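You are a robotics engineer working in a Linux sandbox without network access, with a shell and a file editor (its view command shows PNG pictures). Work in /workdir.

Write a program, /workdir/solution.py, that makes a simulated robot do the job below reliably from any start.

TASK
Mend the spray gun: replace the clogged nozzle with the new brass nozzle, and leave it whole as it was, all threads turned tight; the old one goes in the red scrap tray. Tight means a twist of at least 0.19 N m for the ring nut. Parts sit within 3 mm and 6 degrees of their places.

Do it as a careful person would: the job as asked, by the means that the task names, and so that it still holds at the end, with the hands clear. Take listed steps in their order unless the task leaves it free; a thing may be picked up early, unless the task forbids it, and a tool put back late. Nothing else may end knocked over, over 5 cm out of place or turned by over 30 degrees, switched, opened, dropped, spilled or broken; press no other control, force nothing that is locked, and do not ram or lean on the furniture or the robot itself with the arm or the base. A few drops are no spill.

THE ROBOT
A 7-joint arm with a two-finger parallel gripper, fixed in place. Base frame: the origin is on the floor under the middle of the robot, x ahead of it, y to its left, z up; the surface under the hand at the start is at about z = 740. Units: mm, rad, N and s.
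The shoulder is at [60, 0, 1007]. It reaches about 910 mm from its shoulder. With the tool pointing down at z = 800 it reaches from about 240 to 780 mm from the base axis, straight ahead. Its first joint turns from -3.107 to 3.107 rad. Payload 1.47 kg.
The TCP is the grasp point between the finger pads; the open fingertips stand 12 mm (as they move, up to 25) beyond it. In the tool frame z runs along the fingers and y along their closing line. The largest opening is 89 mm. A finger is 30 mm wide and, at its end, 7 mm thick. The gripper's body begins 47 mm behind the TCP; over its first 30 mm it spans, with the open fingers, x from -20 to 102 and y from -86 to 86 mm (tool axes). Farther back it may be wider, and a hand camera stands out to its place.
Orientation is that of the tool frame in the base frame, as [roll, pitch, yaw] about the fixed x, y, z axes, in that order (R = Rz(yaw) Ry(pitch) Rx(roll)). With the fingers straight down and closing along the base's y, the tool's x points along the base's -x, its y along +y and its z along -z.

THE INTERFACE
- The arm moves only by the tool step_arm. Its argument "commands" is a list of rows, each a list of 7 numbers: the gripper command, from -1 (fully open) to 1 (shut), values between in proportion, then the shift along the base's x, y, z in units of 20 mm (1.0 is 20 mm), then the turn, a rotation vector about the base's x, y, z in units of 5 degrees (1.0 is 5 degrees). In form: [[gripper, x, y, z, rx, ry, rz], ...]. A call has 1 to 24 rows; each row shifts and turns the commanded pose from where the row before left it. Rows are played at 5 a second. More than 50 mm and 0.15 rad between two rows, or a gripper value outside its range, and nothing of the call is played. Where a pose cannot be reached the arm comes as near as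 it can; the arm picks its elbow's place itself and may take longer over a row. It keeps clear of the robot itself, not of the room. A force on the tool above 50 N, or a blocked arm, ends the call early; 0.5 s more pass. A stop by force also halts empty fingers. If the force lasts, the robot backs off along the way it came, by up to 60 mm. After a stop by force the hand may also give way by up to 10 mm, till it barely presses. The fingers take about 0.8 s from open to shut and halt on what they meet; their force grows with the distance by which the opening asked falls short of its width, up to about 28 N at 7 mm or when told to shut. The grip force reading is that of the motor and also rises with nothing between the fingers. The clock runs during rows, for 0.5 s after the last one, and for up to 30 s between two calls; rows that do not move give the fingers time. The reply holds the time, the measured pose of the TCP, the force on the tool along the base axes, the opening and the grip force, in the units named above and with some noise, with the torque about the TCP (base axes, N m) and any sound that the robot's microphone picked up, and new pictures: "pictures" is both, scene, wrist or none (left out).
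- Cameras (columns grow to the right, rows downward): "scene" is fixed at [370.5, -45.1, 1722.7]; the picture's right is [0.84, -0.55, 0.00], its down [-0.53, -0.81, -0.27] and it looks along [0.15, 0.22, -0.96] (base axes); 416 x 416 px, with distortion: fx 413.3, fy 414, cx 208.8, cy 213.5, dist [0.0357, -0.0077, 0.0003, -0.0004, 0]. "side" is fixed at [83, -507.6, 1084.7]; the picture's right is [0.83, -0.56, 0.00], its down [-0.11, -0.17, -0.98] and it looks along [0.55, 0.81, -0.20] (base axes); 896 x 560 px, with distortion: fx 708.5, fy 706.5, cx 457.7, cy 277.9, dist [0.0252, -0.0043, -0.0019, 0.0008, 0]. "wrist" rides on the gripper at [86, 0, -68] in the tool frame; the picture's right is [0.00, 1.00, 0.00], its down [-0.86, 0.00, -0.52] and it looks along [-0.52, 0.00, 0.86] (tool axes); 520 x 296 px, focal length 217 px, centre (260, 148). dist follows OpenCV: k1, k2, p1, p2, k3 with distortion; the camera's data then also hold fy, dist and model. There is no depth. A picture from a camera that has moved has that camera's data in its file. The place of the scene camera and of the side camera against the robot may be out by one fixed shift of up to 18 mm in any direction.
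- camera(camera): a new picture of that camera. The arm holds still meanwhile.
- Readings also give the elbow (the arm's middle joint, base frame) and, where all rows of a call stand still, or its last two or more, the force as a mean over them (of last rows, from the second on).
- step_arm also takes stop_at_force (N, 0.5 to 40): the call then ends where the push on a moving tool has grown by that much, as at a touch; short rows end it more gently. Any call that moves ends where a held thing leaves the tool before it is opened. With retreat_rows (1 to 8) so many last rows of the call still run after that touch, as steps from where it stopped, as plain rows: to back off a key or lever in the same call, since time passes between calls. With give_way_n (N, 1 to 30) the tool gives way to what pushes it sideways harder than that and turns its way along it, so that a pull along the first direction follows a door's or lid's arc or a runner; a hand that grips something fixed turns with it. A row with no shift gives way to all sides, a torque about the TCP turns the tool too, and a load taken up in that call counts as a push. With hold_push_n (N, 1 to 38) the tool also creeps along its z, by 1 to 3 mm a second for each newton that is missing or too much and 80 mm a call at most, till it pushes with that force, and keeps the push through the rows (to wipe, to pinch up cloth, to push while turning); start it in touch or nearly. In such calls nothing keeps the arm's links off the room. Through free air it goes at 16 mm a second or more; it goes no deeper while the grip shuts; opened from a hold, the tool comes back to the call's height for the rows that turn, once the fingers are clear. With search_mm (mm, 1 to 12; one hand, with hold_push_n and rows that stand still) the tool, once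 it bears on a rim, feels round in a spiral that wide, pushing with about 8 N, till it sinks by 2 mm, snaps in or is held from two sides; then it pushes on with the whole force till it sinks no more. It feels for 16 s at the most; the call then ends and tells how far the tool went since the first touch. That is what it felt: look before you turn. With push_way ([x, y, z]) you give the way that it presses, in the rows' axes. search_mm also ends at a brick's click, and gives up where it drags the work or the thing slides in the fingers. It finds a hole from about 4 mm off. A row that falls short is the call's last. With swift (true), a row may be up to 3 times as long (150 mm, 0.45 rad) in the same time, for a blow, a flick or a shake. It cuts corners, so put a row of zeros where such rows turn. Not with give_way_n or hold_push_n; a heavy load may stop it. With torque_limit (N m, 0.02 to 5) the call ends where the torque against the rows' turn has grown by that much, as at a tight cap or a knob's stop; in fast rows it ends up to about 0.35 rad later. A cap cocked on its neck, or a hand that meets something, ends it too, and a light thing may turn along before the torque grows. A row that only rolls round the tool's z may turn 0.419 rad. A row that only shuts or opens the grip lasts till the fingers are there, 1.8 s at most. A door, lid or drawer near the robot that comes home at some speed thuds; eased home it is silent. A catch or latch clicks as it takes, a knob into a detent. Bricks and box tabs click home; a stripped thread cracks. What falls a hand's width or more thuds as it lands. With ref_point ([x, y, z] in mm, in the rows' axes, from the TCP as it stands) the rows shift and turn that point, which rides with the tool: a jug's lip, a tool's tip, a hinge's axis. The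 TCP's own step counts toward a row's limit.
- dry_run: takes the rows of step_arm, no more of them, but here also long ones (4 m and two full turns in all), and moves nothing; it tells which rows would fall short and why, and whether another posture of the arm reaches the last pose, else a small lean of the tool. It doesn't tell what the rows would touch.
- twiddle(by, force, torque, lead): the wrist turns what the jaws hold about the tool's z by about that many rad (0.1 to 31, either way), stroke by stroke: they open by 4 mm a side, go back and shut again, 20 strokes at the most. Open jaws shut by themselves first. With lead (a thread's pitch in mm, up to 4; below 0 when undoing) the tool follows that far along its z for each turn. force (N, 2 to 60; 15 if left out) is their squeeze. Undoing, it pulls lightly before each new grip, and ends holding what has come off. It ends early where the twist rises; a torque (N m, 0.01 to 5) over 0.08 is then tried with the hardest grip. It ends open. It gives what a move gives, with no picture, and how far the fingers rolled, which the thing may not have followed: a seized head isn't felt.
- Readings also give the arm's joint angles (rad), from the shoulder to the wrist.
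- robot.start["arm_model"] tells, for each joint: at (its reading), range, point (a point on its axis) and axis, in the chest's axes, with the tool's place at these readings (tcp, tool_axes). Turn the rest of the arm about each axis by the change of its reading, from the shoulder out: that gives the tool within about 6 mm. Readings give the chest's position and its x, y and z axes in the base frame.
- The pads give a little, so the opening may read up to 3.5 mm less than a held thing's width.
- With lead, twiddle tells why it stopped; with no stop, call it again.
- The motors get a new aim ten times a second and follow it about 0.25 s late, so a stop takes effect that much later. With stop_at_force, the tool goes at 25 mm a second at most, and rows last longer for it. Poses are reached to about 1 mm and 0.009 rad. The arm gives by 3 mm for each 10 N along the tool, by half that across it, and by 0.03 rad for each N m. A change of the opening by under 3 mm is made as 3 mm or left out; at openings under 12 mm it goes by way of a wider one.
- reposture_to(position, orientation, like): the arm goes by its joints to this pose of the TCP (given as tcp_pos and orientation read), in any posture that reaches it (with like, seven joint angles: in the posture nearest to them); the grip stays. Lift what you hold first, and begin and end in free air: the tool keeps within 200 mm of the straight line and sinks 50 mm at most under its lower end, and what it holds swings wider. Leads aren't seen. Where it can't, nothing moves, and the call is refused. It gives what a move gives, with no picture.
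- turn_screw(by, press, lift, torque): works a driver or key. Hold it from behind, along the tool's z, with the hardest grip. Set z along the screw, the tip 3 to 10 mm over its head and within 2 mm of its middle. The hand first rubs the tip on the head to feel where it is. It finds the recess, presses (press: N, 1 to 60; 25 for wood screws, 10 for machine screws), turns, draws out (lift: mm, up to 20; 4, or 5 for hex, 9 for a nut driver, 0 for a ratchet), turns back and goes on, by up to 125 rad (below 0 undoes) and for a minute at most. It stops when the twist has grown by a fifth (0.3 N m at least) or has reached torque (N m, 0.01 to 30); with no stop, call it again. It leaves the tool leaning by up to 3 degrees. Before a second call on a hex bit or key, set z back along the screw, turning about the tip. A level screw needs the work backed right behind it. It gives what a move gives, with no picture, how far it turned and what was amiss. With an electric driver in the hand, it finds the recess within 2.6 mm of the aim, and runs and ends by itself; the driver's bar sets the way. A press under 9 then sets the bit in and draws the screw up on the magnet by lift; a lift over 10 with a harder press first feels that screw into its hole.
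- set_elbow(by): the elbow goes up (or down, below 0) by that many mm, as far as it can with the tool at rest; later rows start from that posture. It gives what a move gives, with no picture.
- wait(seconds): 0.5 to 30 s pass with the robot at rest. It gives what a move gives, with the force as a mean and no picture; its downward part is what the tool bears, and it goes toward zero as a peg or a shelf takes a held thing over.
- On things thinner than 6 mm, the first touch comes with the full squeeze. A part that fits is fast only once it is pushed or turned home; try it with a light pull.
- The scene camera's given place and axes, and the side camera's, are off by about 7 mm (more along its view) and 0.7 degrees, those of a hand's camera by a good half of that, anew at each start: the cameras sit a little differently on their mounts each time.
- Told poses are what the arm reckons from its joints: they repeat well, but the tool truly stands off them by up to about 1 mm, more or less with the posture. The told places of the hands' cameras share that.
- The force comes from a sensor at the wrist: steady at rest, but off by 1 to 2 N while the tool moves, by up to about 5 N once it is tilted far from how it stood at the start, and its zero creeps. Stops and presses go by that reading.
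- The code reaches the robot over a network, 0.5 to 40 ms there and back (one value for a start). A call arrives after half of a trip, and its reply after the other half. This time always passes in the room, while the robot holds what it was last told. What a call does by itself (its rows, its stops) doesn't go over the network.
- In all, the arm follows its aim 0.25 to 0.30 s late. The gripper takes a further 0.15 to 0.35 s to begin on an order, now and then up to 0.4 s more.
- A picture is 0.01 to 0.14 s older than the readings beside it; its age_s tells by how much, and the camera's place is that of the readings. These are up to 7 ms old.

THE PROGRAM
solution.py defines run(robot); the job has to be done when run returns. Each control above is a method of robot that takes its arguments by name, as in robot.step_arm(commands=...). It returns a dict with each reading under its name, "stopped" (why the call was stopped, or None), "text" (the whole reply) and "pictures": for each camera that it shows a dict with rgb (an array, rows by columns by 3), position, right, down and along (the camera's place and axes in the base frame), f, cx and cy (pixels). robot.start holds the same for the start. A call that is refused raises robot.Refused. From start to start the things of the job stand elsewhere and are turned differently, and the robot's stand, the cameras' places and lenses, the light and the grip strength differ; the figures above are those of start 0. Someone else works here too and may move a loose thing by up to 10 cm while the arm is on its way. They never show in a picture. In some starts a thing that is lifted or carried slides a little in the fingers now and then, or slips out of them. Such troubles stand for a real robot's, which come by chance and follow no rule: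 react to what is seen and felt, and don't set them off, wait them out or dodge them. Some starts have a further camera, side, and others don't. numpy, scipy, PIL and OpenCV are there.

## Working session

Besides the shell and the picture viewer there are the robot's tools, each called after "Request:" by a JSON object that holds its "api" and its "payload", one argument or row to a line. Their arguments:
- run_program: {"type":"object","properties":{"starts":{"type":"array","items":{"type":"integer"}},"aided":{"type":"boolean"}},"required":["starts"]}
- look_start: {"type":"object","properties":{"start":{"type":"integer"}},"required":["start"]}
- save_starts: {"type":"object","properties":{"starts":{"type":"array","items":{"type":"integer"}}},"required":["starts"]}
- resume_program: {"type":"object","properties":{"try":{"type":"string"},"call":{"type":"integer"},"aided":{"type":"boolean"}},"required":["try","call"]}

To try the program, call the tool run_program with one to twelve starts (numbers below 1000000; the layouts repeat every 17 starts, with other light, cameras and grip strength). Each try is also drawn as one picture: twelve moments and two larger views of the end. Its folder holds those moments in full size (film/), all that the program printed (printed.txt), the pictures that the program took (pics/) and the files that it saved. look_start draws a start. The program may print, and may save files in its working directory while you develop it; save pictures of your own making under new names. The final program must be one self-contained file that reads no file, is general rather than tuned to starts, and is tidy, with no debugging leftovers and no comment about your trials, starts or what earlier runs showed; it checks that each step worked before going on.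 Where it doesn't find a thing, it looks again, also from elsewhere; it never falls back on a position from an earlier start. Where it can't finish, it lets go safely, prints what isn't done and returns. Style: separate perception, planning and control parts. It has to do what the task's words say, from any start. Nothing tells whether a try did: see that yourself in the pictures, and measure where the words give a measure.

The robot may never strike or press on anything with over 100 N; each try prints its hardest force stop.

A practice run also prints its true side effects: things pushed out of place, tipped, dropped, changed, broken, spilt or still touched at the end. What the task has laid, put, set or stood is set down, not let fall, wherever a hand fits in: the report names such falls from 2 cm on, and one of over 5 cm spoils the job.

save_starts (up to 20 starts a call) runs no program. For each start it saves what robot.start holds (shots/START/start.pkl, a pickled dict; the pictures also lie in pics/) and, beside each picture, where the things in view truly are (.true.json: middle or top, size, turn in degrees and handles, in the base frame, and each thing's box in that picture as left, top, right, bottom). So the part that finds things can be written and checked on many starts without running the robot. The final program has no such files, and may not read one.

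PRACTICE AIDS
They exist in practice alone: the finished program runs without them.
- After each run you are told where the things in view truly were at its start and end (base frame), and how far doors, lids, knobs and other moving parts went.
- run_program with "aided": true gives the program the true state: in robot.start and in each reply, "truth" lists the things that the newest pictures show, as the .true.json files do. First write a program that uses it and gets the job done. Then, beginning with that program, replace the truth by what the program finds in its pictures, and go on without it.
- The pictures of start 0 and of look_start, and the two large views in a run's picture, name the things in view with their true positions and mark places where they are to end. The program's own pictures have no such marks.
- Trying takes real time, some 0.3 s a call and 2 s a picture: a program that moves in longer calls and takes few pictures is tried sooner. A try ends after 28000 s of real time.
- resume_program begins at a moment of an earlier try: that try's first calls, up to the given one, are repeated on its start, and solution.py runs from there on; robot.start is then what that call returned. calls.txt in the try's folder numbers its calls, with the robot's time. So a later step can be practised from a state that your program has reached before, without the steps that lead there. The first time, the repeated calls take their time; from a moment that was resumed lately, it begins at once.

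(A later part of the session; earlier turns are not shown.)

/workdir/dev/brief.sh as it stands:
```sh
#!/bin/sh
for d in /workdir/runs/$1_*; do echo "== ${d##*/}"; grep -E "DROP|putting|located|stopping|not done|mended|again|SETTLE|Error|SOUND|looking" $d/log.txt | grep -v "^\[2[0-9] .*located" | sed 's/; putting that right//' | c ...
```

```bash
cd /workdir && cat src/30_plan.py src/40_arm.py
```

```text
# ============================================================================
# Planning
# ============================================================================

ROLL_LIMIT = 2.25     # of the camera's side, from the outward direction
WRIST = 247.0         # the wrist's distance behind the TCP
HOVER = 50.0          # the hand looks from this far behind a grasp
HEAD_HOVER = 232.0    # the TCP's height above the bench when it is over the gun's head
OPENING = 14.0        # how much wider than a part the jaws open
LEAN_SEEN = 0.06      # a smaller lean of a part is within the error of the pictures


@dataclass
class Grasp:
    tool: Pose
    width: float              # of the part between the jaws
    kind: str = "axial"       # or "turning" or "moving"
    cost: float = 0.0         # how much less it is liked than the best
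    extra: float = OPENING    # how much wider the jaws open

    @property
    def opening(self):
        return self.width + self.extra


@dataclass
class Load:
    """A part in the jaws, with its pose in the tool frame."""
    part: Part
    pose: Pose
    grasp: Grasp


def roll_of(tool):
    return wrap(yaw_and_tilt(tool.R)[0] - azimuth(tool.p))


def hand_at(point, roll, tilt=0.0):
    return Pose(np.array(point, float), tool_axes(azimuth(point) + roll, tilt))


def backed_off(tool, by):
    return tool.shifted(-by * tool.axis)


def overreach(tool):
    """By how much a pose lies beyond the arm's reach, judged by the place of the wrist."""
    wrist = backed_off(tool, WRIST).p - SHOULDER
    return math.hypot(math.hypot(*wrist[:2]) - 76 * max(-tool.axis[2], 0), wrist[2]) - 645


def is_reachable(tool, spare=0.0):
    """Whether the arm gets to a pose, with so many mm to spare at its wrist."""
    slant = math.pi - tool.lean
    return (overreach(tool) < 5 - spare and radius_of(backed_off(tool, WRIST).p) > 200 + 70 * slant + spare
            and abs(roll_of(tool)) < ROLL_LIMIT - 0.4 * slant - spare / 100)


def within_reach(tool):
    """The pose, drawn in towards the robot as far as the arm's reach asks."""
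    for _ in range(400):
        if overreach(tool) < -2:
            break
        tool = tool.shifted(-heading(azimuth(tool.p)))
    return tool


def line_of_poses(start, start_roll, goal, step, swing):
    """Poses along a straight line; the hand turns the way round that its wrist allows."""
    sweep = azimuth(goal.p) + roll_of(goal) - azimuth(start.p) - start_roll
    rest = rotvec_of(turn(-sweep * UP) @ goal.R @ start.R.T)
    count = math.ceil(max(np.linalg.norm(goal.p - start.p) / step, (abs(sweep) + np.linalg.norm(rest)) / swing, 1))
    return [Pose(start.p + share * (goal.p - start.p), turn(share * sweep * UP) @ turn(share * rest) @ start.R)
            for share in np.arange(1, count + 1) / count]


def survey_poses(centre, level, side):
    """Five views of the bench around `centre`, from different places and with the hand turned differently."""
    out = azimuth(centre)
    middle = at_height(SHOULDER + np.clip(radius_of(centre) - 50, 380, 520) * heading(out), level + 330)
    return [hand_at(middle + side * aside * heading(out + math.pi / 2), side * roll, math.radians(tilt))
            for aside, roll, tilt in ((80, 2.25, 20), (0, 1.2, -10), (0, 0, 25), (0, -1.2, -10), (-80, -2.25, 20))]


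def righted(axes):
    """The axes after the shortest turn that brings their z upright."""
    return turn(unit(np.cross(axes[:, 2], UP)) * math.acos(np.clip(axes[2, 2], -1, 1))) @ axes


def axial_grasps(part, pose):
    """Grasps from above along the axis of an upright part: the ones with which it goes on the gun."""
    axis = pose.axis if pose.lean > LEAN_SEEN else UP
    lean = turn(np.cross(UP, axis))
    return [Grasp(Pose(part.middle(pose) + (part.hold + higher - part.height / 2) * axis, lean @ tool_axes(yaw)),
                  part.width, cost=2 * higher)
            for higher in (0, 2.5) for yaw in np.arange(36) * math.pi / 18]


def fingertip_corners(tool, width):
    return tool.apply([(x, 0, fingertip_reach(width)) for x in (-15, 15)])


def turning_grasps(part, pose):
    """Grasps from which a quarter turn about the closing line stands a lying part up, or lays a flipped one down.

    The hand leans over the side of the part that is to come up, so that it clears the bench before and after.
    """
    lying, grasps = is_lying(pose), []
    more = (pose.lean - math.pi / 2) / 2 if lying else 0.0
    for side in [bearing(pose.axis)] if lying else np.arange(12) * math.pi / 6:
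        for axes in (tool_axes(side, -math.radians(33) - more), tool_axes(side + math.pi, math.radians(57) + more)):
            tool = backed_off(Pose(part.middle(pose), axes), fingertip_reach(part.width) - 10)
            tool = tool.shifted(max(part.lowest(pose) + 1.3 - fingertip_corners(tool, part.width)[:, 2].min(), 0) * UP)
            short = part.foot_room - pose.undo(fingertip_corners(tool, part.width))[:, 2].min()
            grasps.append(Grasp(tool.shifted(max(short, 0) * lying * heading(side)), part.width, "turning"))
    return grasps


def quarter_turned(axes, tool):
    """A part's axes after the quarter turn that goes with a turning grasp."""
    if abs(axes[2, 2]) < 0.7:
        return righted(axes)
    return turn(unit(np.cross(UP, tool.axis)) * math.pi / 2) @ axes


def moving_grasps(part, pose):
    """Grasps of all kinds with a level closing line, good enough to carry a part to a better place."""
    along, grasps = bearing(pose.axis), []
    lines = [(yaw, part.width) for yaw in ([along] if is_lying(pose) else np.arange(6) * math.pi / 6)]
    lines += [(along + math.pi / 2, part.height)] if is_lying(pose) and part is not CAP else []
    for (yaw, width), half, tilt, aside, depth in itertools.product(
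            lines, (0, math.pi), (0, -20, 20, -36, 36, 55), (0, -5, 5, -10, 10), (9, 6.5, 4)):
        axes = tool_axes(yaw + half, math.radians(tilt))
        tool = Pose(part.middle(pose) - axes @ (aside, 0, fingertip_reach(width) - depth), axes)
        corners = fingertip_corners(tool, width)
        on_flange = part is CAP and pose.undo(corners)[:, 2].min() < part.foot_room
        if corners[:, 2].min() > part.lowest(pose) + 1.3 and not on_flange:
            cost = 12 + 0.4 * abs(aside) + 0.3 * (9 - depth) ** 2 + abs(tilt) / 8 + 6 * (width != part.width)
            grasps.append(Grasp(tool, width, "moving", cost))
    return grasps


@functools.lru_cache(maxsize=None)
def hand_points(width):
    """Points on the outside of the hand and wrist (tool frame), and the room that each should have."""
    tip = fingertip_reach(width)
    finger = [(x, side * (width / 2 + out), tip - back) for x in np.linspace(-15, 15, 7) for side in (-1, 1)
              for out, back in ((0, 0), (4, 0), (8, 0), (13, 15), (20, 32))]
    body = [(x, side * (width / 2 + out), z) for x in (-12, 12) for side in (-1, 1)
            for out, z in ((28, -30), (46, -52), (36, -72))]
    body += [(x * thick, y, z) for thick, z in ((26, -45), (31, -75), (36, -110), (40, -150))
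             for x in (-1, 1) for y in (-50, -25, 0, 25, 50)]
    body += [(x, y, z) for x, z in ((-57, -80), (-57, -118), (72, -72), (97, -56), (113, -87)) for y in (-25, 0, 25)]
    body += [55 * heading(angle) + z * UP for angle in np.arange(8) * math.pi / 4 for z in (-180, -215, -250, -290)]
    return np.array(finger + body, float), np.array([0.0] * len(finger) + [6.0] * len(body))


def forearm_points(tool):
    """Points on the underside of the forearm, which rises from the wrist towards the robot."""
    wrist = backed_off(tool, WRIST).p
    out, across = heading(azimuth(wrist)), heading(azimuth(wrist) + math.pi / 2)
    return np.array([wrist - back * out + aside * across + (0.4 * back - 75) * UP
                     for back in (50, 100, 150) for aside in (-50, 0, 50)])


class Site:
    """What stands where on the bench, and the choice of grasps, free spots and routes among it."""

    def __init__(self):
        self.bench = Bench()
        self.gun = self.tray = self.board = None
        self.mounted = [OLD_NOZZLE, CAP, RING]
        self.loose = {}
        self.open_depth = None
        self.failed = []      # hand poses that didn't work

    @property
    def level(self):
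        return self.bench.level

    def things(self, without=None):
        """Models and poses of everything known."""
        things = [(GUN, self.gun), (AIR_INLET, self.gun), (TRAY_SHELL, self.tray), (BOARD, self.board)]
        things += [(part.model, part.on_gun(self.gun)) for part in self.mounted if part is not without]
        things += [(part.model, pose) for part, pose in self.loose.items() if part is not without]
        return [(model, pose) for model, pose in things if pose is not None]

    def gap(self, points, without=None):
        return np.min([model.gap(pose, points) for model, pose in self.things(without)], axis=0)

    def support(self, spot):
        """The height of whatever lies under a spot: the bench, the tray's floor, the board or the gun's plate."""
        heights = np.arange(0.5, 26.0)
        gaps = [model.gap(pose, at_height(spot, self.level) + heights[:, None] * UP)
                for model, pose in self.things() if model in (GUN, BOARD, TRAY_SHELL)]
        return self.level + heights[np.min(gaps, axis=0) < 0].max(initial=0.0)

    def unexplained(self, spots, part):
        """Leaves out the spots where something else is known to be, and puts last those in a loose part's shadow."""
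        def distance(spot):
            return min((other.model.gap(pose, spot + 12 * UP) for other, pose in self.loose.items()
                        if other is not part), default=math.inf)

        spots = [spot for spot in spots if AIR_INLET.gap(self.gun, spot + 42 * UP) > 15
                 and GUN.gap(self.gun, spot + 28 * UP) > 1 and distance(spot) > 5]
        return sorted(spots, key=lambda spot: -min(distance(spot), 40))

    def places_near(self, spot, part, views):
        """Groups of spots at which to try a part's model, nearest first.  The old nozzle has no telling colour."""
        spots = sorted(self.unexplained(part_spots(part, views, self.bench), part)[:4],
                       key=lambda near: flat_distance(near, spot))
        groups = [around(spot, 12, 2)] if part is OLD_NOZZLE else [[near] for near in spots]
        return [[at_height(near, z) for near in group for z in {self.level, self.support(near)}]
                for group in groups if flat_distance(group[0], spot) < 200]

    def has_place_for(self, part):
        """Whether a part could be on the gun's head, with no other part in its seat."""
        return all(other is part or other.seat != part.seat for other in self.mounted)

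    def is_on_head(self, pose):
        return pose.p[2] > self.level + HEAD_TOP - 30

    def handle_roll(self):
        """The roll that has the camera in line with the gun's handle."""
        return wrap(self.gun.yaw - azimuth(self.gun.p), math.pi)

    def is_seated(self, part, pose, degrees):
        """Whether a part is on its seat; the cap may be turned by so many degrees."""
        seat = part.on_gun(self.gun)
        return (flat_distance(pose.p, seat.p) < 3.0 and abs(pose.p[2] - seat.p[2]) < 2.5 and pose.lean < 0.09
                and (not part.keyed or abs(wrap(pose.yaw - seat.yaw, math.pi)) < math.radians(degrees)))

    def map_open_bench(self):
        """Marks the bench that is free of unknown things, such as the leaflet."""
        bench = self.bench
        known = self.gap(np.dstack([bench.chart.xy, np.full(bench.top.shape, self.level + 10)])) < 45
        self.open_depth = bench.chart.depth(~opened(~(bench.top & bench.wood | known), 4))

    def room(self, tool, width, without=None, load=None):
        """The hand's least distance from known things, and how far it reaches out over the unknown."""
        points, margins = hand_points(round(width))
        points, margins = np.vstack([tool.apply(points), forearm_points(tool)]), np.pad(margins, (0, 9), "edge")
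        height = points[:, 2] - self.level
        gap = min((self.gap(points, without) - margins).min(), height[margins > 0].min() + 8)
        if load is not None:
            size = math.hypot(load.part.width, load.part.height) / 2
            gap = min(gap, self.gap(load.part.middle(tool * load.pose)[None])[0] - size)
        beyond = -self.bench.chart.value(self.open_depth, points) - 0.3 * height
        return gap, beyond[height < 290].max(initial=0.0)

    def merit(self, grasp, part, roll):
        """Higher for a surer grasp with more room, and with less turning from `roll`."""
        tool = grasp.tool
        if not is_reachable(tool) or any(np.linalg.norm(tool.p - other.p) < 5 and np.trace(tool.R.T @ other.R) > 2.9
                                         for other in self.failed):
            return -math.inf
        gap, overhang = self.room(tool, grasp.opening, part)
        if gap < 0.5:
            return -math.inf
        return 3 * min(gap, 4) + min(gap, 15) - 0.25 * overhang - abs(roll_of(tool) - roll) - grasp.cost

    def has_way_in(self, grasp, part):
        hover = backed_off(grasp.tool, HOVER)
        way = [backed_off(grasp.tool, by) for by in (12, 30)] + [hover.shifted(by * UP) for by in range(0, 200, 30)]
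        return all(self.room(tool, grasp.opening, part)[0] > 0.5 for tool in way)

    def ranked(self, grasps, part, roll):
        """The grasps that can be done, best first; where room is short the jaws open less."""
        grasps = grasps + [dataclasses.replace(grasp, cost=grasp.cost + 7, extra=OPENING / 2) for grasp in grasps]
        merits = np.array([self.merit(grasp, part, roll) for grasp in grasps])
        return (grasps[k] for k in np.argsort(-merits) if merits[k] > -math.inf and self.has_way_in(grasps[k], part))

    def grasp(self, part, pose, roll, to_fit):
        """The best grasp of a loose part, or None.  One that is `to_fit` on the gun has to come upright.

        The cap's turn is measured best with the camera in line with its horns.
        """
        direct = axial_grasps(part, pose) if is_upright(pose) else turning_grasps(part, pose) if to_fit else []
        for grasp in direct if part.keyed and to_fit and is_upright(pose) else ():
            grasp.cost += 12 * abs(math.sin(grasp.tool.yaw - pose.yaw))
            grasp.cost += 12 * (abs(roll_of(part.on_gun(self.gun) * pose.inverse() * grasp.tool)) > 1.9)
        return next(self.ranked(direct + moving_grasps(part, pose), part, roll), None)

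    def free_spots(self, near, clear):
        """Spots on the bench, nearest first, with bare wood for `clear` all round them."""
        chart = self.bench.chart
        spots = np.dstack([chart.xy, np.full(chart.xy.shape[:2], self.level)])[::5, ::5].reshape(-1, 3)
        spots = spots[(radius_of(spots) > 340) & (radius_of(spots) < 630) & (self.bench.inside(spots) > clear)]
        spots = spots[(chart.value(self.open_depth, spots) > clear) & (self.gap(spots + 10 * UP) > clear)]
        return spots[np.argsort(np.linalg.norm((spots - near)[:, :2], axis=1))]

    def set_downs(self, load, axes, spot, roll):
        """Ways, best first, to rest a held part on a spot, with these axes turned about the vertical."""
        tools = [load.part.resting(turn(yaw * UP) @ axes, spot) * load.pose.inverse()
                 for yaw in np.arange(12) * math.pi / 6]
        return self.ranked([Grasp(tool, load.grasp.width) for tool in tools], load.part, roll)

    def can_go_on(self, part, pose):
        """Whether a part at this pose is upright or can be stood up from there, with room to spare."""
        return is_upright(pose) or any(is_reachable(grasp.tool, 25) and self.merit(grasp, part, 0.0) > 20
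                                       and self.has_way_in(grasp, part) for grasp in turning_grasps(part, pose))

    def parking(self, load, axes, near, roll):
        """A way to set a held part down on a free spot, with room to go on with it from there."""
        part = load.part
        for clear in (85, 65, 45):
            for spot in self.free_spots(near, clear)[:30]:
                for way in itertools.islice(self.set_downs(load, axes, spot, roll), 4):
                    gap, overhang = self.room(way.tool, way.opening, part)
                    if gap > clear / 7 and overhang < 100 - clear and self.can_go_on(part, way.tool * load.pose):
                        return way
        raise Trouble(f"there is no free spot for the {part.name}")

    def seating(self, load, roll):
        """The hand pose that has the held part on its seat: turned by `roll`, or with the cap as it was before."""
        seat = load.part.on_gun(self.gun)
        tools = [Pose(seat.p, seat.R @ turn(yaw * UP)) * load.pose.inverse() for yaw in np.arange(180) * math.pi / 90]
        if load.part.keyed:
            return tools[0] if abs(roll_of(tools[0])) < 2.0 else tools[90]
        return min(tools, key=lambda tool: abs(roll_of(tool) - roll))

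    def route(self, start, start_roll, goal, width, load):
        """Up, across and down again, no higher than the things on the way ask for."""
        ceiling = max(self.level + 275, start.p[2], goal.p[2])
        for height in np.append(np.arange(max(start.p[2], goal.p[2]), ceiling, 25), ceiling):
            first, second = (within_reach(Pose(at_height(end.p, height), end.R)) for end in (start, goal))
            rooms = np.array([self.room(tool, width, load=load)
                              for tool in line_of_poses(first, start_roll, second, 20, 0.25)[:-1] or [first]])
            if rooms[:, 0].min() > 10 and rooms[:, 1].max() < 25:
                break
        return [first, second, goal]


# ============================================================================
# Control
# ============================================================================

GIVE = np.array([0.2, 0.2, 0.3])   # how far the arm gives for each newton


class Arm:
    """Moves the hand through absolute poses, and keeps the latest readings."""

    def __init__(self, robot):
        self.robot = robot
        self.jaws = -1.0
        self.mount = Pose.upright((0, 0, 0))
        self.tare = np.zeros(4)
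        self.read(robot.start)
        self.aim = self.tool

    def read(self, reply):
        self.reply = reply
        axes = Rotation.from_euler("xyz", reply["orientation"]).as_matrix()
        self.tool = Pose(np.array(reply["tcp_pos"], float), axes)
        self.force = np.array(reply["force"], float) - self.tare[:3]
        self.twist = reply["moment"][2] - self.tare[3]
        self.width = reply["width"]

    @property
    def roll(self):
        """The hand's turn from the outward direction, counted on past half a turn as the wrist is."""
        wrist = -self.reply["joint angles"][6]
        return wrist + wrap(roll_of(self.aim) - wrist)

    def rows(self, poses):
        return [[self.jaws, *((new.p - old.p) / 20).tolist(), *(np.degrees(rotvec_of(new.R @ old.R.T)) / 5).tolist()]
                for old, new in zip([self.aim, *poses], poses)]

    def play(self, poses, **options):
        """Goes through the poses, one row each, in whole tenths of a mm.  Returns whether there was no stop."""
        poses = [Pose(self.aim.p + np.round(pose.p - self.aim.p, 1), pose.R) for pose in poses]
        for first in range(0, len(poses), 24):
            batch = poses[first:first + 24]
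            self.read(self.robot.step_arm(commands=self.rows(batch), **options))
            if self.reply["stopped"]:
                self.aim = self.tool
                return False
            self.aim = batch[-1]
        return True

    def move(self, *goals, step=32.0, **options):
        poses, roll = [self.aim], self.roll
        for goal in goals:
            poses += line_of_poses(poses[-1], roll, goal, step, 0.14)
            roll = roll_of(goal)
        return self.play(poses[1:], **options)

    def feel(self, goal, force=3.0):
        """Moves slowly till the goal or a touch.  Returns whether it touched."""
        start, way = self.aim.p, unit(goal.p - self.aim.p)
        touched = not self.move(goal, step=3.0, stop_at_force=force)
        if touched:
            self.aim = Pose(start + way * ((self.tool.p - start) @ way), goal.R)
        return touched

    def is_at(self, pose):
        return np.linalg.norm(self.tool.p - pose.p) < 1.6 and np.linalg.norm(rotvec_of(pose.R @ self.tool.R.T)) < 0.02

    def settle(self):
        """In free air, makes up for what is left between the aim and the hand's place."""
        goal = self.aim
        if not self.is_at(goal):
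            self.rest()
        if not self.is_at(goal):
            dbg("SETTLE", self.tool.p - goal.p, np.degrees(rotvec_of(goal.R @ self.tool.R.T)))
            self.aim = self.tool
            self.play([goal])

    def search(self):
        """Feels round in a spiral, pushing lightly, till the held part sinks into its place."""
        if self.play([self.aim] * 2, hold_push_n=5, search_mm=6, push_way=[0, 0, -1]):
            self.aim = self.tool.shifted(-GIVE * self.force * UP)

    def zero_force(self):
        self.tare = self.tare + [*self.force, self.twist]
        self.read(self.reply)

    def comply(self, push=0.0):
        """Goes along with something fixed that the jaws hold, till it only presses down on it with `push`."""
        excess = self.force - push * UP
        if np.linalg.norm(excess) > 2.0:
            self.play([self.aim.shifted(GIVE * excess)])

    def spin(self, angle, rate=0.4, lead=0.0, **options):
        """Turns the hand about the vertical, anticlockwise from above, and rises by `lead` for each turn."""
        count = math.ceil(abs(angle) / rate)
        return self.play([Pose(self.aim.p + lead * part / math.tau * UP, turn(part * UP) @ self.aim.R)
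                          for part in np.arange(1, count + 1) * angle / count], **options)

    def open(self, width):
        jaws = float(np.clip(1 - 2 * width / 89, -1, 1))
        if jaws != self.jaws:
            self.jaws = jaws
            self.play([self.aim])

    def shut(self):
        self.open(0)

    def holds(self, width):
        return self.jaws == 1 and self.reply["finger_force"] > 8 and abs(self.width - width) < 0.12 * width + 2

    def rest(self):
        """Stands still, for steady readings."""
        self.play([self.aim] * 2)

    def look(self):
        self.play([self.aim], pictures="wrist")
        return View(self.reply["pictures"]["wrist"], self.tool, self.width).remount(self.mount)

    def overview(self):
        return View(self.robot.camera(camera="scene")["pictures"]["scene"])

    def raise_elbow(self):
        self.read(self.robot.set_elbow(by=150))
```

```bash
cd /workdir && cat src/00_head.py src/10_models.py src/11_things.py
```

```text
"""Mend the spray gun: swap its clogged nozzle for the new brass one.

The head comes apart from the top: ring nut (threaded), air cap (loose), nozzle
(a plain stem in a bore).  All places come from the cameras.  The hand camera is
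first calibrated on the bench top; solid models of the parts are then fitted to
its pictures.  Units are mm, rad, N and N m, in the robot's base frame.

Parts of this file: geometry, models, perception, planning, control, the job.
"""
import contextlib
import copy
import dataclasses
import functools
import itertools
import math
from dataclasses import dataclass

import cv2
import numpy as np
from scipy import ndimage, optimize
from scipy.spatial.transform import Rotation

# ============================================================================
# Geometry
# ============================================================================

UP = np.array([0.0, 0.0, 1.0])
SHOULDER = np.array([60.0, 0.0, 1007.0])


class Trouble(Exception):
    """A step can't be finished."""


def wrap(angle, period=2 * math.pi):
    return (angle + period / 2) % period - period / 2


def unit(vector):
    return vector / np.maximum(np.linalg.norm(vector, axis=-1, keepdims=True), 1e-9)


def heading(angle):
    return np.array([math.cos(angle), math.sin(angle), 0.0])


def bearing(vector):
    return math.atan2(vector[1], vector[0])


def turn(rotvec):
    return cv2.Rodrigues(np.asarray(rotvec, float))[0]


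def rotvec_of(matrix):
    return Rotation.from_matrix(matrix).as_rotvec()


def at_height(point, z):
    return np.array([point[0], point[1], z], float)


def flat_distance(a, b):
    return math.hypot(a[0] - b[0], a[1] - b[1])


def azimuth(point):
    return bearing(point - SHOULDER)


def radius_of(points):
    """The distance from the arm's upright axis."""
    return np.linalg.norm(np.asarray(points)[..., :2] - SHOULDER[:2], axis=-1)


@dataclass
class Pose:
    """A frame: its origin p and the matrix R whose columns are its axes."""
    p: np.ndarray
    R: np.ndarray

    @staticmethod
    def upright(p, yaw=0.0):
        return Pose(np.array(p, float), turn(yaw * UP))

    def apply(self, points):
        return np.asarray(points, float) @ self.R.T + self.p

    def undo(self, points):
        return (np.asarray(points, float) - self.p) @ self.R

    def __mul__(self, other):
        return Pose(self.apply(other.p), self.R @ other.R)

    def inverse(self):
        return Pose(-self.p @ self.R, self.R.T)

    def shifted(self, offset):
        return Pose(self.p + offset, self.R)

    @property
    def yaw(self):
        return bearing(self.R[:, 0])

    @property
    def axis(self):
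        return self.R[:, 2]

    @property
    def lean(self):
        """The angle between the frame's z axis and the vertical."""
        return math.acos(np.clip(self.R[2, 2], -1, 1))


def is_lying(pose):
    return abs(pose.axis[2]) < 0.7


def is_upright(pose):
    return pose.axis[2] >= 0.7


def tool_axes(yaw, tilt=0.0):
    """Fingers down and the camera's side towards `yaw`; `tilt` raises the camera's side."""
    return turn(yaw * UP) @ np.diag([1.0, -1.0, -1.0]) @ turn([0.0, tilt, 0.0])


def yaw_and_tilt(axes):
    yaw = math.atan2(axes[0, 1], -axes[1, 1])
    return yaw, math.atan2(axes[:, 2] @ heading(yaw), -axes[2, 2])


# ============================================================================
# Models
# ============================================================================

def circle(radius, z, spacing):
    """Points, tangents and outward directions around the z axis."""
    angles = np.linspace(0, 2 * math.pi, max(12, int(6.3 * radius / spacing)), endpoint=False)
    out = np.column_stack([np.cos(angles), np.sin(angles), 0 * angles])
    return radius * out + z * UP, np.cross(UP, out), out


class Solid:
    """A simple solid of one colour, within the box low..high of its own frame `place`."""

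    def __init__(self, colour, low, high, place):
        self.colour, self.low, self.high = colour, np.array(low, float), np.array(high, float)
        self.place = place or Pose.upright((0, 0, 0))

    def raised(self, by):
        solid = copy.copy(self)
        solid.place = self.place.shifted(by * UP)
        return solid

    def gap(self, points):
        """Signed distance from the solid, near enough, of points in its own frame.  A mere edge has no body."""
        return np.full(points.shape[:-1], np.inf)

    def hides(self, points, eye, margin):
        """Whether the solid, grown by `margin`, lies between each point and the eye."""
        way = eye - points + 1e-9
        first, second = (self.low - margin - points) / way, (self.high + margin - points) / way
        enter = np.maximum(np.minimum(first, second).max(-1), 0)
        leave = np.minimum(np.maximum(first, second).min(-1), 1)
        hidden = enter < leave
        shares = enter[hidden, None] + (leave - enter)[hidden, None] * np.linspace(0.02, 0.98, 25)
        along = points[hidden, None] + shares[..., None] * way[hidden, None]
        hidden[hidden] = (self.gap(along) < margin).any(-1)
        return hidden


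class Block(Solid):
    """A box whose edges are rounded with the radius `fillet`."""

    def __init__(self, colour, middle, size, pitch=0.0, fillet=0.0):
        half = np.array(size, float) / 2
        super().__init__(colour, -half, half, Pose(np.array(middle, float), turn([0, pitch, 0])))
        self.fillet = fillet

    def gap(self, points):
        beyond = np.abs(points) - self.high + self.fillet
        return np.linalg.norm(np.maximum(beyond, 0), axis=-1) + np.minimum(beyond.max(-1), 0) - self.fillet

    def outline(self, eye, spacing):
        """Rows of point, tangent and outward direction along the outline seen from `eye`."""
        rows = []
        for k, (s, t) in itertools.product(range(3), itertools.product((-1, 1), repeat=2)):
            along, first, second = np.eye(3)[k], s * np.eye(3)[k - 1], t * np.eye(3)[k - 2]
            middle = (first + second) * self.high
            if ((eye - middle) @ first) * ((eye - middle) @ second) < 0:
                out = unit(np.cross(along, eye - middle))
                middle += self.fillet * (out * np.sign(out @ (first + second)) - first - second)
                count, reach = math.ceil(2 * self.high[k] / spacing), 0.92 * self.high[k] - self.fillet / 2
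                rows += [[middle + share * reach * along, along, first + second]
                         for share in (np.arange(count) + 0.5) / count * 2 - 1]
        return np.array(rows).reshape(-1, 3, 3)


class Turned(Solid):
    """A solid of revolution: `profile` lists (radius, z) upwards."""

    def __init__(self, colour, profile, place=None):
        self.profile = np.array(profile, float)
        radius = self.profile[:, 0].max()
        super().__init__(colour, (-radius, -radius, profile[0][1]), (radius, radius, profile[-1][1]), place)

    def gap(self, points):
        radius, z = np.hypot(points[..., 0], points[..., 1]), points[..., 2]
        aside = radius - np.interp(z, self.profile[:, 1], self.profile[:, 0])
        beyond = np.maximum(self.low[2] - z, z - self.high[2])
        return np.hypot(np.maximum(aside, 0), np.maximum(beyond, 0)) + np.minimum(np.maximum(aside, beyond), 0)

    def outline(self, eye, spacing):
        """Rows of point, tangent and outward direction along the outline seen from `eye`."""
        steps = np.diff(self.profile, axis=0)
        normals = np.vstack([[0, -1], unit(steps[:, ::-1] * [1, -1]), [0, 1]])
        rows = []
        for (radius, z), below, above in zip(self.profile, normals, normals[1:]):
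            if below[0] * above[1] - below[1] * above[0] > 0:
                points, tangents, out = circle(radius, z, spacing)
                faces = [n[0] * out + n[1] * UP for n in (below, above)]
                rim = ((eye - points) * faces[0]).sum(1) * ((eye - points) * faces[1]).sum(1) < 0
                rows += list(np.stack([points, tangents, faces[0] + faces[1]], 1)[rim])
        for (radius, z), step, (n_out, n_up) in zip(self.profile, steps, normals[1:]):
            cosine = (radius * n_out + (z - eye[2]) * n_up) / (n_out * math.hypot(*eye[:2]) + 1e-9)
            count = round(np.linalg.norm(step) / spacing)
            for side in (-1, 1) if abs(cosine) < 1 else ():
                out = heading(bearing(eye) + side * math.acos(cosine))
                along = step[0] * out + step[1] * UP
                rows += [[radius * out + z * UP + (k + 0.5) / count * along, unit(along), n_out * out + n_up * UP]
                         for k in range(count)]
        return np.array(rows).reshape(-1, 3, 3)


class Rim(Solid):
    """A round edge in a face that looks up, or down with `facing` = -1."""

    def __init__(self, colour, radius, middle, facing=1):
        place = Pose(np.array(middle, float), np.diag([1.0, facing, facing]))
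        super().__init__(colour, (0, 0, 0), (0, 0, 0), place)
        self.radius = radius

    def outline(self, eye, spacing):
        return np.stack(circle(self.radius, 0.0, min(spacing, 2.0)), 1) if eye[2] > 0 else np.zeros((0, 3, 3))


@dataclass(eq=False)
class Model:
    """A thing made of solids; its origin is the middle of its foot."""
    name: str
    solids: list
    spacing: float = 2.0

    def gap(self, pose, points):
        return np.min([s.gap((pose * s.place).undo(points)) for s in self.solids], axis=0)

    def hides(self, pose, points, eye, margin):
        hidden = np.zeros(len(points), bool)
        for solid in self.solids:
            frame = pose * solid.place
            hidden |= solid.hides(frame.undo(points), frame.undo(eye), margin)
        return hidden

    def outline(self, pose, eye):
        """Points, tangents, outward directions and colours of the edges that can be seen from `eye`."""
        parts, colours = [], []
        for solid in self.solids:
            frame = pose * solid.place
            rows = solid.outline(frame.undo(eye), self.spacing) @ frame.R.T
            rows[:, 0] += frame.p
            parts.append(rows)
            colours += [solid.colour] * len(rows)
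        rows = np.concatenate(parts)
        seen = ~self.hides(pose, rows[:, 0], eye, -0.3)
        return rows[seen, 0], rows[seen, 1], rows[seen, 2], np.array(colours)[seen]


BENCH_GUESS = 740.0   # the bench's height until it is measured
HEAD_TOP = 156.0      # the face of the gun's head, above the bench
TRAY_FLOOR = 4.0
PITCH = 3.0           # of the ring nut's right-hand thread

# The gun's origin lies on the bench under the head's axis, and its x axis runs along the handle.
PLATE = Block("green", (40, 0, 8.9), (229, 103, 9.7))
GUN = Model("spray gun", [
    PLATE,
    Turned("plain", [(28.3, 14), (28.3, 40)]),
    Turned("plain", [(17.2, 40), (17.2, 92), (22.6, 104), (22.6, 132), (25, 136), (25, 142), (20.1, 142),
                     (20.1, HEAD_TOP)]),
    Turned("plain", [(19.1, 15), (19.1, 62), (20.9, 62), (20.9, 66)],
           Pose(107.7 * UP, turn([0, -math.pi / 2, 0]))),
    Block("plain", (68.6, 0, 56.1), (115, 21.4, 32.7), pitch=0.192),
    Block("red", (60, 0, 102.9), (92, 16.2, 4.7), pitch=0.22)], spacing=4.0)
BORE = Model("bore", [Rim("black", 8.1, (0, 0, HEAD_TOP))])
AIR_INLET = Model("air inlet", [Block("brass", (140, 0, 42), (40, 20, 20))])

TRAY = Model("scrap tray", [Block("red", (0, 0, 12), (115, 96, 24))], spacing=5.0)
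TRAY_SHELL = Model("scrap tray", [Block("red", (0, 0, TRAY_FLOOR / 2), (115, 96, TRAY_FLOOR)),
                                  *(Block("red", (side * 54.5, 0, 12), (6, 96, 24)) for side in (-1, 1)),
                                  *(Block("red", (0, side * 45, 12), (115, 6, 24)) for side in (-1, 1))])
BOARD = Model("spares board", [Block("plain", (0, 0, 4.3), (110, 80, 8.6)), Block("plain", (0, 0, 11.5), (90, 44, 23)),
                               Rim("black", 8.2, (25, 0, 23)), Rim("black", 8.2, (-25, 0, 23))], spacing=5.0)

NOZZLE_PROFILE = [(7.6, 0), (7.6, 10), (10.8, 11), (10.8, 24), (4.8, 36)]


@dataclass(eq=False)
class Part:
    """A part of the gun's head.  Its origin is the middle of its foot, its z axis points up on the gun."""
    model: Model
    colour: str
    width: float          # across the jaws
    height: float
    seat: float           # the height of its foot above the bench when it sits on the gun
    bare: float           # how much of it stays free below the fingertips
    foot_room: float = 1.5  # the least that does
    entry: float = 0.0    # how far above its seat it comes to rest when it is only set on
    keyed: bool = False   # whether it has to be in line with the gun's handle

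    @property
    def name(self):
        return self.model.name

    @property
    def hold(self):
        """The height of the TCP above its foot when it is held upright."""
        return self.bare + fingertip_reach(self.width)

    def middle(self, pose):
        return pose.apply(self.height / 2 * UP)

    def on_gun(self, gun):
        return gun.shifted(self.seat * UP)

    def lowest(self, pose):
        """The height of its lowest point."""
        rims = np.vstack([self.model.solids[0].profile, [4.0, self.height]])
        return pose.p[2] + (rims[:, 1] * math.cos(pose.lean) - rims[:, 0] * math.sin(pose.lean)).min()

    def resting(self, axes, spot):
        """Its pose with these axes when it rests on `spot`, with its middle straight above that."""
        pose = Pose(spot - self.height / 2 * axes[:, 2], axes)
        return pose.shifted((spot[2] - self.lowest(pose)) * UP)


RING = Part(Model("ring nut", [Turned("black", [(27.4, 0.5), (27.4, 17), (25.6, 17.5), (25.6, 22)]),
                               Rim("plain", 25.7, (0, 0, 22)), Rim("plain", 17.4, (0, 0, 22)),
                               Rim("plain", 21.0, (0, 0, 0.5), facing=-1)], spacing=2.5),
            "black", width=55.5, height=22.0, seat=142.0, bare=2.0, entry=11.5)
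CAP = Part(Model("air cap", [Turned("blue", [(19.6, 0), (19.6, 3.7), (16, 3.7), (16, 22), (15.6, 23.6)]),
                             Block("blue", (12.1, 0, 28.1), (5.1, 9.1, 14.2), fillet=1.4),
                             Block("blue", (-12.1, 0, 28.1), (5.1, 9.1, 14.2), fillet=1.4),
                             Rim("plain", 15.7, (0, 0, 23.6)), Rim("plain", 8.1, (0, 0, 23.6)),
                             Rim("plain", 11.4, (0, 0, 0), facing=-1)]),
           "blue", width=32.5, height=36.0, seat=HEAD_TOP, bare=7.0, foot_room=5.0, keyed=True)
OLD_NOZZLE = Part(Model("clogged nozzle", [Turned("beige", NOZZLE_PROFILE), Rim("plain", 4.9, (0, 0, 36))], 1.5),
                  "changed", width=22.0, height=36.0, seat=144.0, bare=14.0)
NEW_NOZZLE = Part(Model("brass nozzle", [Turned("brass", NOZZLE_PROFILE), Rim("plain", 4.9, (0, 0, 36)),
                                         Rim("plain", 2.8, (0, 0, 36))], spacing=1.5),
                  "brass", width=22.0, height=36.0, seat=144.0, bare=14.0)


def gun_with(parts):
    """The gun with these parts on its head."""
    shown = [part for part in parts if part in (CAP, RING) or CAP not in parts]
    solids = [solid.raised(part.seat) for part in shown for solid in part.model.solids]
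    return Model(GUN.name, GUN.solids + (solids or BORE.solids), GUN.spacing)


def fingertip_reach(width):
    """How far the fingertips stand beyond the TCP at this opening; they swing on 55 mm links."""
    return math.sqrt(55.0 ** 2 - (width / 2 - 9.0) ** 2) - 29.8


def fingers(width):
    tip = fingertip_reach(width)
    return Model("fingers", [Block("black", (0, side * (width / 2 + thick / 2), tip - back - 20), (30, thick, 40))
                             for side in (-1, 1) for thick, back in ((8, 0), (13, 15), (34, 42))])
```

```bash
cd /workdir && dev/brief.sh 021 | cut -c1-200 | sed -n '150,260p'
```

```text
[348 714s] the hand didn't get to its place
[350 717s] the hand didn't get to its place
[352 721s] the hand didn't get to its place
[354 724s] the hand didn't get to its place
[356 727s] the hand didn't get to its place
[358 730s] not done: the air cap and the ring nut aren't both in place; the ring nut isn't tight
== 021_start48
[66 124s] DROP ring nut [517.6 187.  971.3] -> ([521.0, 178.0, 913.0], -159.0, 60)
[67 126s] the ring nut has slipped out
[71 133s] located ring nut [521.9 178.2 912.6] 60.8 -85
[91 177s] DROP air cap [516.1 195.6 964. ] -> ([520.0, 197.0, 914.0], -94.0, 0)
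[92 179s] the air cap has slipped out
[96 185s] located air cap [521.  196.1 913.6] 0.4 114
[116 227s] DROP clogged nozzle [513.4 184.  962.8] -> ([795.0, 272.0, 751.0], -164.0, 90)
[117 229s] the clogged nozzle has slipped out
[200 522s] the brass nozzle isn't where it was
[208 538s] located brass nozzle [626.  279.7 757.5] 0.2 -3
[216 552s] DROP brass nozzle [626.6 279.8 913.8] -> ([612.0, 191.0, 751.0], 172.0, 90)
[217 554s] the brass nozzle has slipped out
[225 570s] located brass nozzle [613.5 190.9 750.4] 89.4 -93
[239 600s] located brass nozzle [666.8 125.3 760.2] 0.9 -79
[251 625s] search [-0.4 -0.2  7.7] [0.4 0.9 1.2] stopped in row 2: it sank and bears again, or is held from two sides; the command
[255 632s] search [-1.1 -0.5  7.6] [1.3 1.  0.6] stopped in row 2: it sank and bears again, or is held from two sides; the command
[259 640s] search [-1.7 -0.8  7.4] [1.9 1.3 0.5] stopped in row 2: it sank and bears again, or is held from two sides; the command
[263 647s] search [-2.6 -1.1  8.3] [1.  0.9 0.6] stopped in row 2: it sank and bears again, or is held from two sides; the command
[269 660s] the brass nozzle didn't go on
[273 666s] located brass nozzle [415.9 -24.8 760.3] 0.7 -124
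[285 693s] search [-1.2 -0.4  3.1] [0.1 0.4 1.3] stopped in row 2: it sank and bears again, or is held from two sides; the command
[289 700s] search [-1.6 -1.3  6. ] [0.8 0.5 0.8] stopped in row 2: it sank and bears again, or is held from two sides; the command
[293 707s] search [-1.9 -1.5  5.8] [0.3 0.2 1.7] stopped in row 2: it sank and bears again, or is held from two sides; the command
[297 715s] search [-2.8 -1.7  6. ] [0.9 0.6 0.5] stopped in row 2: it sank and bears again, or is held from two sides; the command
[302 726s] the brass nozzle has slipped out
[306 732s] located brass nozzle [415.8 -23.2 760.4] 0.5 -39
[313 746s] DROP brass nozzle [416.1 -23.7 831.9] -> ([451.0, -18.0, 751.0], 98.0, 90)
[314 747s] the brass nozzle has slipped out
[322 763s] located brass nozzle [451.  -18.2 750.8] 90.2 -173
[336 791s] located brass nozzle [671.   97.1 750.2] 90.9 -111
[350 822s] located brass nozzle [666.2  50.1 757.2] 1.1 -50
[387 900s] the ring nut isn't where it was
[391 907s] located ring nut [364.1 200.6 750.1] 1.4 132
[399 923s] DROP ring nut [364.1 200.6 935.9] -> ([365.0, 188.0, 751.0], -145.0, 0)
[400 925s] the ring nut has slipped out
[404 932s] located ring nut [365.8 187.9 750.1] 1.2 -123
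[412 948s] the ring nut has slipped out
[513 1178s] stopping: the ring nut can't be found
[515 1180s] not done: the clogged nozzle isn't in the tray; the air cap and the ring nut aren't both in place; the ring nut isn't 
== 021_start49
[71 131s] DROP ring nut [659.8 -24.5 968.7] -> ([659.0, -27.0, 911.0], -131.0, 8)
[72 133s] the ring nut has slipped out
[76 143s] located ring nut [658.7 -28.2 908.7] 5.9 25
[106 209s] DROP clogged nozzle [656.9 -36.6 962.3] -> ([656.0, -35.0, 914.0], -52.0, 0)
[107 210s] the clogged nozzle has slipped out
[111 216s] located clogged nozzle [656.1 -36.  908.1] 178.4 64
[133 261s] DROP brass nozzle [589.9 207.3 970.6] -> ([165.0, -67.0, 60.0], 123.0, 68)
[134 262s] the brass nozzle has slipped out
[239 495s] stopping: the brass nozzle can't be found
[241 497s] not done: the brass nozzle isn't on the gun; the air cap and the ring nut aren't both in place; the ring nut isn't tigh
== 021_start50
[68 128s] DROP ring nut [580.1 169.6 969.9] -> ([720.0, -103.0, 751.0], -10.0, 0)
[69 129s] the ring nut has slipped out
[92 178s] located ring nut [ 720.3 -102.6  750.8] 0.6 144
[101 198s] DROP air cap [570.5 185.4 962.6] -> ([573.0, 181.0, 914.0], -128.0, 0)
[102 200s] the air cap has slipped out
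[106 206s] located air cap [572.8 181.8 914.3] 0.3 -161
[139 274s] DROP brass nozzle [659.5 324.7 943.5] -> ([1248.0, 612.0, 12.0], 149.0, 93)
[140 275s] the brass nozzle has slipped out
[235 475s] stopping: the brass nozzle can't be found
[237 477s] not done: the brass nozzle isn't on the gun; the air cap and the ring nut aren't both in place; the ring nut isn't tigh
== 021_start51
[78 145s] DROP air cap [510.9 192.5 965.7] -> ([509.0, 199.0, 914.0], -69.0, 0)
[79 147s] the air cap has slipped out
[83 153s] located air cap [508.  199.1 913.6] 0.9 80
[102 195s] DROP clogged nozzle [512.1 199.  964.3] -> ([261.0, 5.0, 751.0], -55.0, 90)
[103 196s] the clogged nozzle has slipped out
[128 256s] located clogged nozzle [259.7   3.3 752.3] 92.0 -146
[233 477s] the spray gun is mended
```

```bash
cd /workdir && cat dev/harness.py | head -90; ls runs/021_start45; grep -nE "^\[?(9[6-9]|10[0-9])\b" runs/021_start45/moves.txt | cut -c1-330 | head -30; sed -n '/^\[96 /,/^\[108 /p' runs/021_start45/log.txt | cut -c1-220
```

```text
# ---- dev harness ----
import pickle as _pk, traceback as _tb, builtins as _bi, time as _time
np.set_printoptions(precision=1, suppress=True, linewidth=200, legacy='1.25')
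_LOG = open('log.txt', 'w'); _CALLS = open('moves.txt', 'w'); _REC = []; _N = [0, 0.0]
def print(*a):
    line = f"[{_N[0]} {_N[1]:.0f}s] " + ' '.join(str(x) for x in a)
    _LOG.write(line + '\n'); _LOG.flush(); _CALLS.write('## ' + line + '\n')
dbg = print
_OLD = []
def replay(run, n): _OLD[:] = _pk.load(open(f'/workdir/runs/{run}/rec.pkl', 'rb'))[:n + 1]
_JOB = []; _jinit = Job.__init__
def _ji(self, robot): _JOB[:] = [self]; _jinit(self, robot)
Job.__init__ = _ji
def _snap():
    j = _JOB[0]; s = j.site; P = lambda q: q and (q.p, q.R)
    return dict(gun=P(s.gun), tray=P(s.tray), board=P(s.board), loose={k.name: P(v) for k, v in s.loose.items()}, mounted=[k.name for k in s.mounted], failed=[P(q) for q in s.failed],
                level=s.level, mount=P(j.arm.mount), top=s.bench.top, wood=s.bench.wood, top_depth=s.bench.top_depth, open_depth=s.open_depth, load=j.load and (j.load.part.name, P(j.load.pose), j.load.grasp.width, j.load.grasp.kind))
class _Proxy:
    def __init__(s, robot): s._r = robot; s.start = _OLD[0][2] if _OLD else robot.start; s.Refused = robot.Refused; _REC.append(('start', {}, dict(s.start)))
    def __getattr__(s, name):
        def call(**kw):
            if _N[0] + 1 < len(_OLD):
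                assert _OLD[_N[0] + 1][0] == name
                r = _OLD[_N[0] + 1][2]
                if 'commands' in kw and (np.shape(kw['commands']) != np.shape(_OLD[_N[0] + 1][1]['commands']) or np.abs(np.subtract(kw['commands'], _OLD[_N[0] + 1][1]['commands'])).max() > 1e-3): print('REPLAY DIFFERS')
            else: r = getattr(s._r, name)(**kw)
            _N[0] += 1; _N[1] = r.get('t', _N[1]); rec = dict(r); rec['snap'] = _snap(); _REC.append((name, kw, rec))
            opts = {k: v for k, v in kw.items() if k != 'commands'}
            T = ' | '.join(f"{t['name'][:5]} {t.get('centre')} y{t['yaw']} t{t.get('tilt')}" for t in (r.get('truth') or []) if t['name'][:4] in ('ring', 'air ', 'bras', 'clog'))
            snd = [l for l in r['text'].split('\n') if 'sound' in l]
            _CALLS.write(f"{_N[0]} {name} n{len(kw.get('commands', []))} {opts} t{r.get('t')} {r.get('tcp_pos')} {r.get('orientation')} F{r.get('force')} M{r.get('moment')} w{r.get('width')} j7 {(r.get('joint angles') or [0]*7)[6]} {(r['stopped'] or '')[:90]} {snd or ''} {T} {r['text'][:300] if name == 'dry_run' else ''}\n"); _CALLS.flush()
            if snd: print('SOUND', snd)
            return r
        return call
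_run = run
def run(robot):
    try: _run(_Proxy(robot))
    except BaseException: print(_tb.format_exc()); _bi.print('CRASH')
    finally:
        print('END cpu', round(_time.process_time()))
        _pk.dump(_REC, open('rec.pkl', 'wb'))
calls.txt
film
film.png
log.txt
moves.txt
pics
printed.txt
rec.pkl
solution.py
116:96 step_arm n1 {} t189.9 [722.9, 166.5, 968.9] [-3.136, 0.002, 1.673] F[0.1, -0.4, 0.1] M[0.1, 0.0, 0.0] w0.0 j7 -1.346 stopped in row 1: the held thing left the tool; the commanded pose is now the measured one  brass [614.0, 452.0, 751.0] y173.0 t90 | air c [723.0, 165.0, 921.0] y-90.0 t30 | ring  [591.0, 100.0, 751.0] y-14
118:97 step_arm n1 {} t191.3 [722.8, 166.6, 968.8] [-3.136, 0.002, 1.673] F[-0.1, -0.5, -0.2] M[0.07, -0.03, 0.01] w46.0 j7 -1.346   brass [614.0, 452.0, 751.0] y173.0 t90 | air c [725.0, 166.0, 922.0] y-91.0 t28 | ring  [591.0, 100.0, 751.0] y-147.0 t0 | clogg [723.0, 174.0, 902.0] y-84.0 t0 
120:98 step_arm n3 {} t192.8 [720.3, 176.1, 971.4] [3.138, -0.001, 1.676] F[0.0, -0.5, -0.4] M[0.08, -0.02, 0.0] w46.0 j7 -1.328   brass [614.0, 452.0, 751.0] y173.0 t90 | air c [725.0, 166.0, 922.0] y-91.0 t28 | ring  [591.0, 100.0, 751.0] y-147.0 t0 | clogg [723.0, 174.0, 902.0] y-84.0 t0 
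121:99 step_arm n1 {'pictures': 'wrist'} t193.6 [720.5, 175.6, 971.5] [3.138, -0.001, 1.674] F[0.0, -0.5, -0.2] M[0.08, -0.02, 0.0] w46.0 j7 -1.328   brass [614.0, 452.0, 751.0] y173.0 t90 | air c [725.0, 166.0, 922.0] y-91.0 t28 | ring  [591.0, 100.0, 751.0] y-147.0 t0 | clogg [723.0, 174.0, 902.0] y-84.0 t0 
122:100 step_arm n15 {} t197.2 [720.4, 175.2, 971.2] [3.14, 0.0, -0.026] F[0.2, -0.4, -0.5] M[0.05, 0.01, 0.0] w46.0 j7 0.309   brass [614.0, 452.0, 751.0] y173.0 t90 | air c [725.0, 166.0, 922.0] y-91.0 t28 | ring  [591.0, 100.0, 751.0] y-147.0 t0 | clogg [723.0, 174.0, 902.0] y-84.0 t0 
123:101 step_arm n1 {'pictures': 'wrist'} t198.0 [720.4, 175.0, 971.1] [3.14, 0.0, -0.026] F[0.2, -0.4, -0.4] M[0.06, 0.01, 0.0] w46.0 j7 0.309   brass [614.0, 452.0, 751.0] y173.0 t90 | air c [725.0, 166.0, 922.0] y-91.0 t28 | ring  [591.0, 100.0, 751.0] y-147.0 t0 | clogg [723.0, 174.0, 902.0] y-84.0 t0 
126:102 step_arm n16 {} t203.3 [717.2, 170.9, 976.0] [3.139, 0.033, -0.134] F[0.3, -0.2, -0.6] M[0.03, 0.02, -0.01] w46.0 j7 0.401   brass [614.0, 452.0, 751.0] y173.0 t90 | air c [725.0, 166.0, 922.0] y-91.0 t28 | ring  [591.0, 100.0, 751.0] y-147.0 t0 | clogg [723.0, 174.0, 902.0] y-84.0 t0 
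127:103 step_arm n4 {} t204.8 [701.1, 144.8, 1019.6] [3.14, 0.033, -0.134] F[0.1, -0.3, -1.0] M[0.04, 0.03, 0.01] w46.0 j7 0.361   brass [614.0, 452.0, 751.0] y173.0 t90 | air c [725.0, 166.0, 922.0] y-91.0 t28 | ring  [591.0, 100.0, 751.0] y-147.0 t0 | clogg [723.0, 174.0, 902.0] y-84.0 t0 
129:104 step_arm n24 {} t210.2 [705.9, 200.1, 1021.4] [2.738, -0.128, 2.597] F[-0.3, -0.6, -0.4] M[0.12, -0.05, -0.01] w46.0 j7 -2.32   brass [614.0, 452.0, 751.0] y173.0 t90 | air c [725.0, 166.0, 922.0] y-91.0 t28 | ring  [591.0, 100.0, 751.0] y-147.0 t0 | clogg [723.0, 174.0, 902.0] y-84.0 t0 
130:105 step_arm n5 {} t211.9 [724.6, 212.6, 970.5] [2.695, -0.15, 2.958] F[0.1, -0.2, -0.7] M[0.08, 0.01, -0.01] w46.0 j7 -2.648   brass [614.0, 452.0, 751.0] y173.0 t90 | air c [725.0, 166.0, 922.0] y-91.0 t28 | ring  [591.0, 100.0, 751.0] y-147.0 t0 | clogg [723.0, 174.0, 902.0] y-84.0 t0 
131:106 step_arm n4 {} t213.3 [706.2, 207.9, 1020.4] [2.695, -0.15, 2.957] F[-0.5, -0.5, -0.8] M[0.12, -0.07, -0.02] w46.0 j7 -2.621   brass [614.0, 452.0, 751.0] y173.0 t90 | air c [725.0, 166.0, 922.0] y-91.0 t28 | ring  [591.0, 100.0, 751.0] y-147.0 t0 | clogg [723.0, 174.0, 902.0] y-84.0 t0 
133:107 step_arm n4 {} t214.8 [724.7, 212.4, 970.3] [2.695, -0.15, 2.958] F[-0.1, -0.6, -0.5] M[0.1, -0.02, -0.01] w46.0 j7 -2.648   brass [614.0, 452.0, 751.0] y173.0 t90 | air c [725.0, 166.0, 922.0] y-91.0 t28 | ring  [591.0, 100.0, 751.0] y-147.0 t0 | clogg [723.0, 174.0, 902.0] y-84.0 t0 
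134:108 step_arm n4 {} t216.2 [706.5, 207.7, 1020.7] [2.693, -0.15, 2.957] F[-0.4, -0.7, -0.8] M[0.14, -0.05, -0.04] w46.0 j7 -2.62   brass [614.0, 452.0, 751.0] y173.0 t90 | air c [725.0, 166.0, 922.0] y-91.0 t28 | ring  [591.0, 100.0, 751.0] y-147.0 t0 | clogg [723.0, 174.0, 902.0] y-84.0 t0 
136:109 step_arm n4 {} t217.8 [724.9, 212.0, 969.7] [2.695, -0.152, 2.958] F[-0.3, -0.4, -0.5] M[0.08, -0.05, -0.02] w46.0 j7 -2.648   brass [614.0, 452.0, 751.0] y173.0 t90 | air c [725.0, 166.0, 922.0] y-91.0 t28 | ring  [591.0, 100.0, 751.0] y-147.0 t0 | clogg [723.0, 174.0, 902.0] y-84.0 t0 
[96 190s] DROP air cap [722.9 166.5 968.9] -> ([723.0, 165.0, 921.0], -90.0, 30)
[97 191s] the air cap has slipped out; putting that right
[101 198s] head air cap [721.7 174.6 739.2] (array([ 0.5, -0.7,  9.5]), 28.9, 173.3, 0.44)
[101 198s] located air cap [724.5 165.5 920.5] 28.9 -75
[103 205s] the hand didn't get to its place; putting that right
[106 213s] the hand didn't get to its place; putting that right
[108 216s] the hand didn't get to its place; putting that right
```

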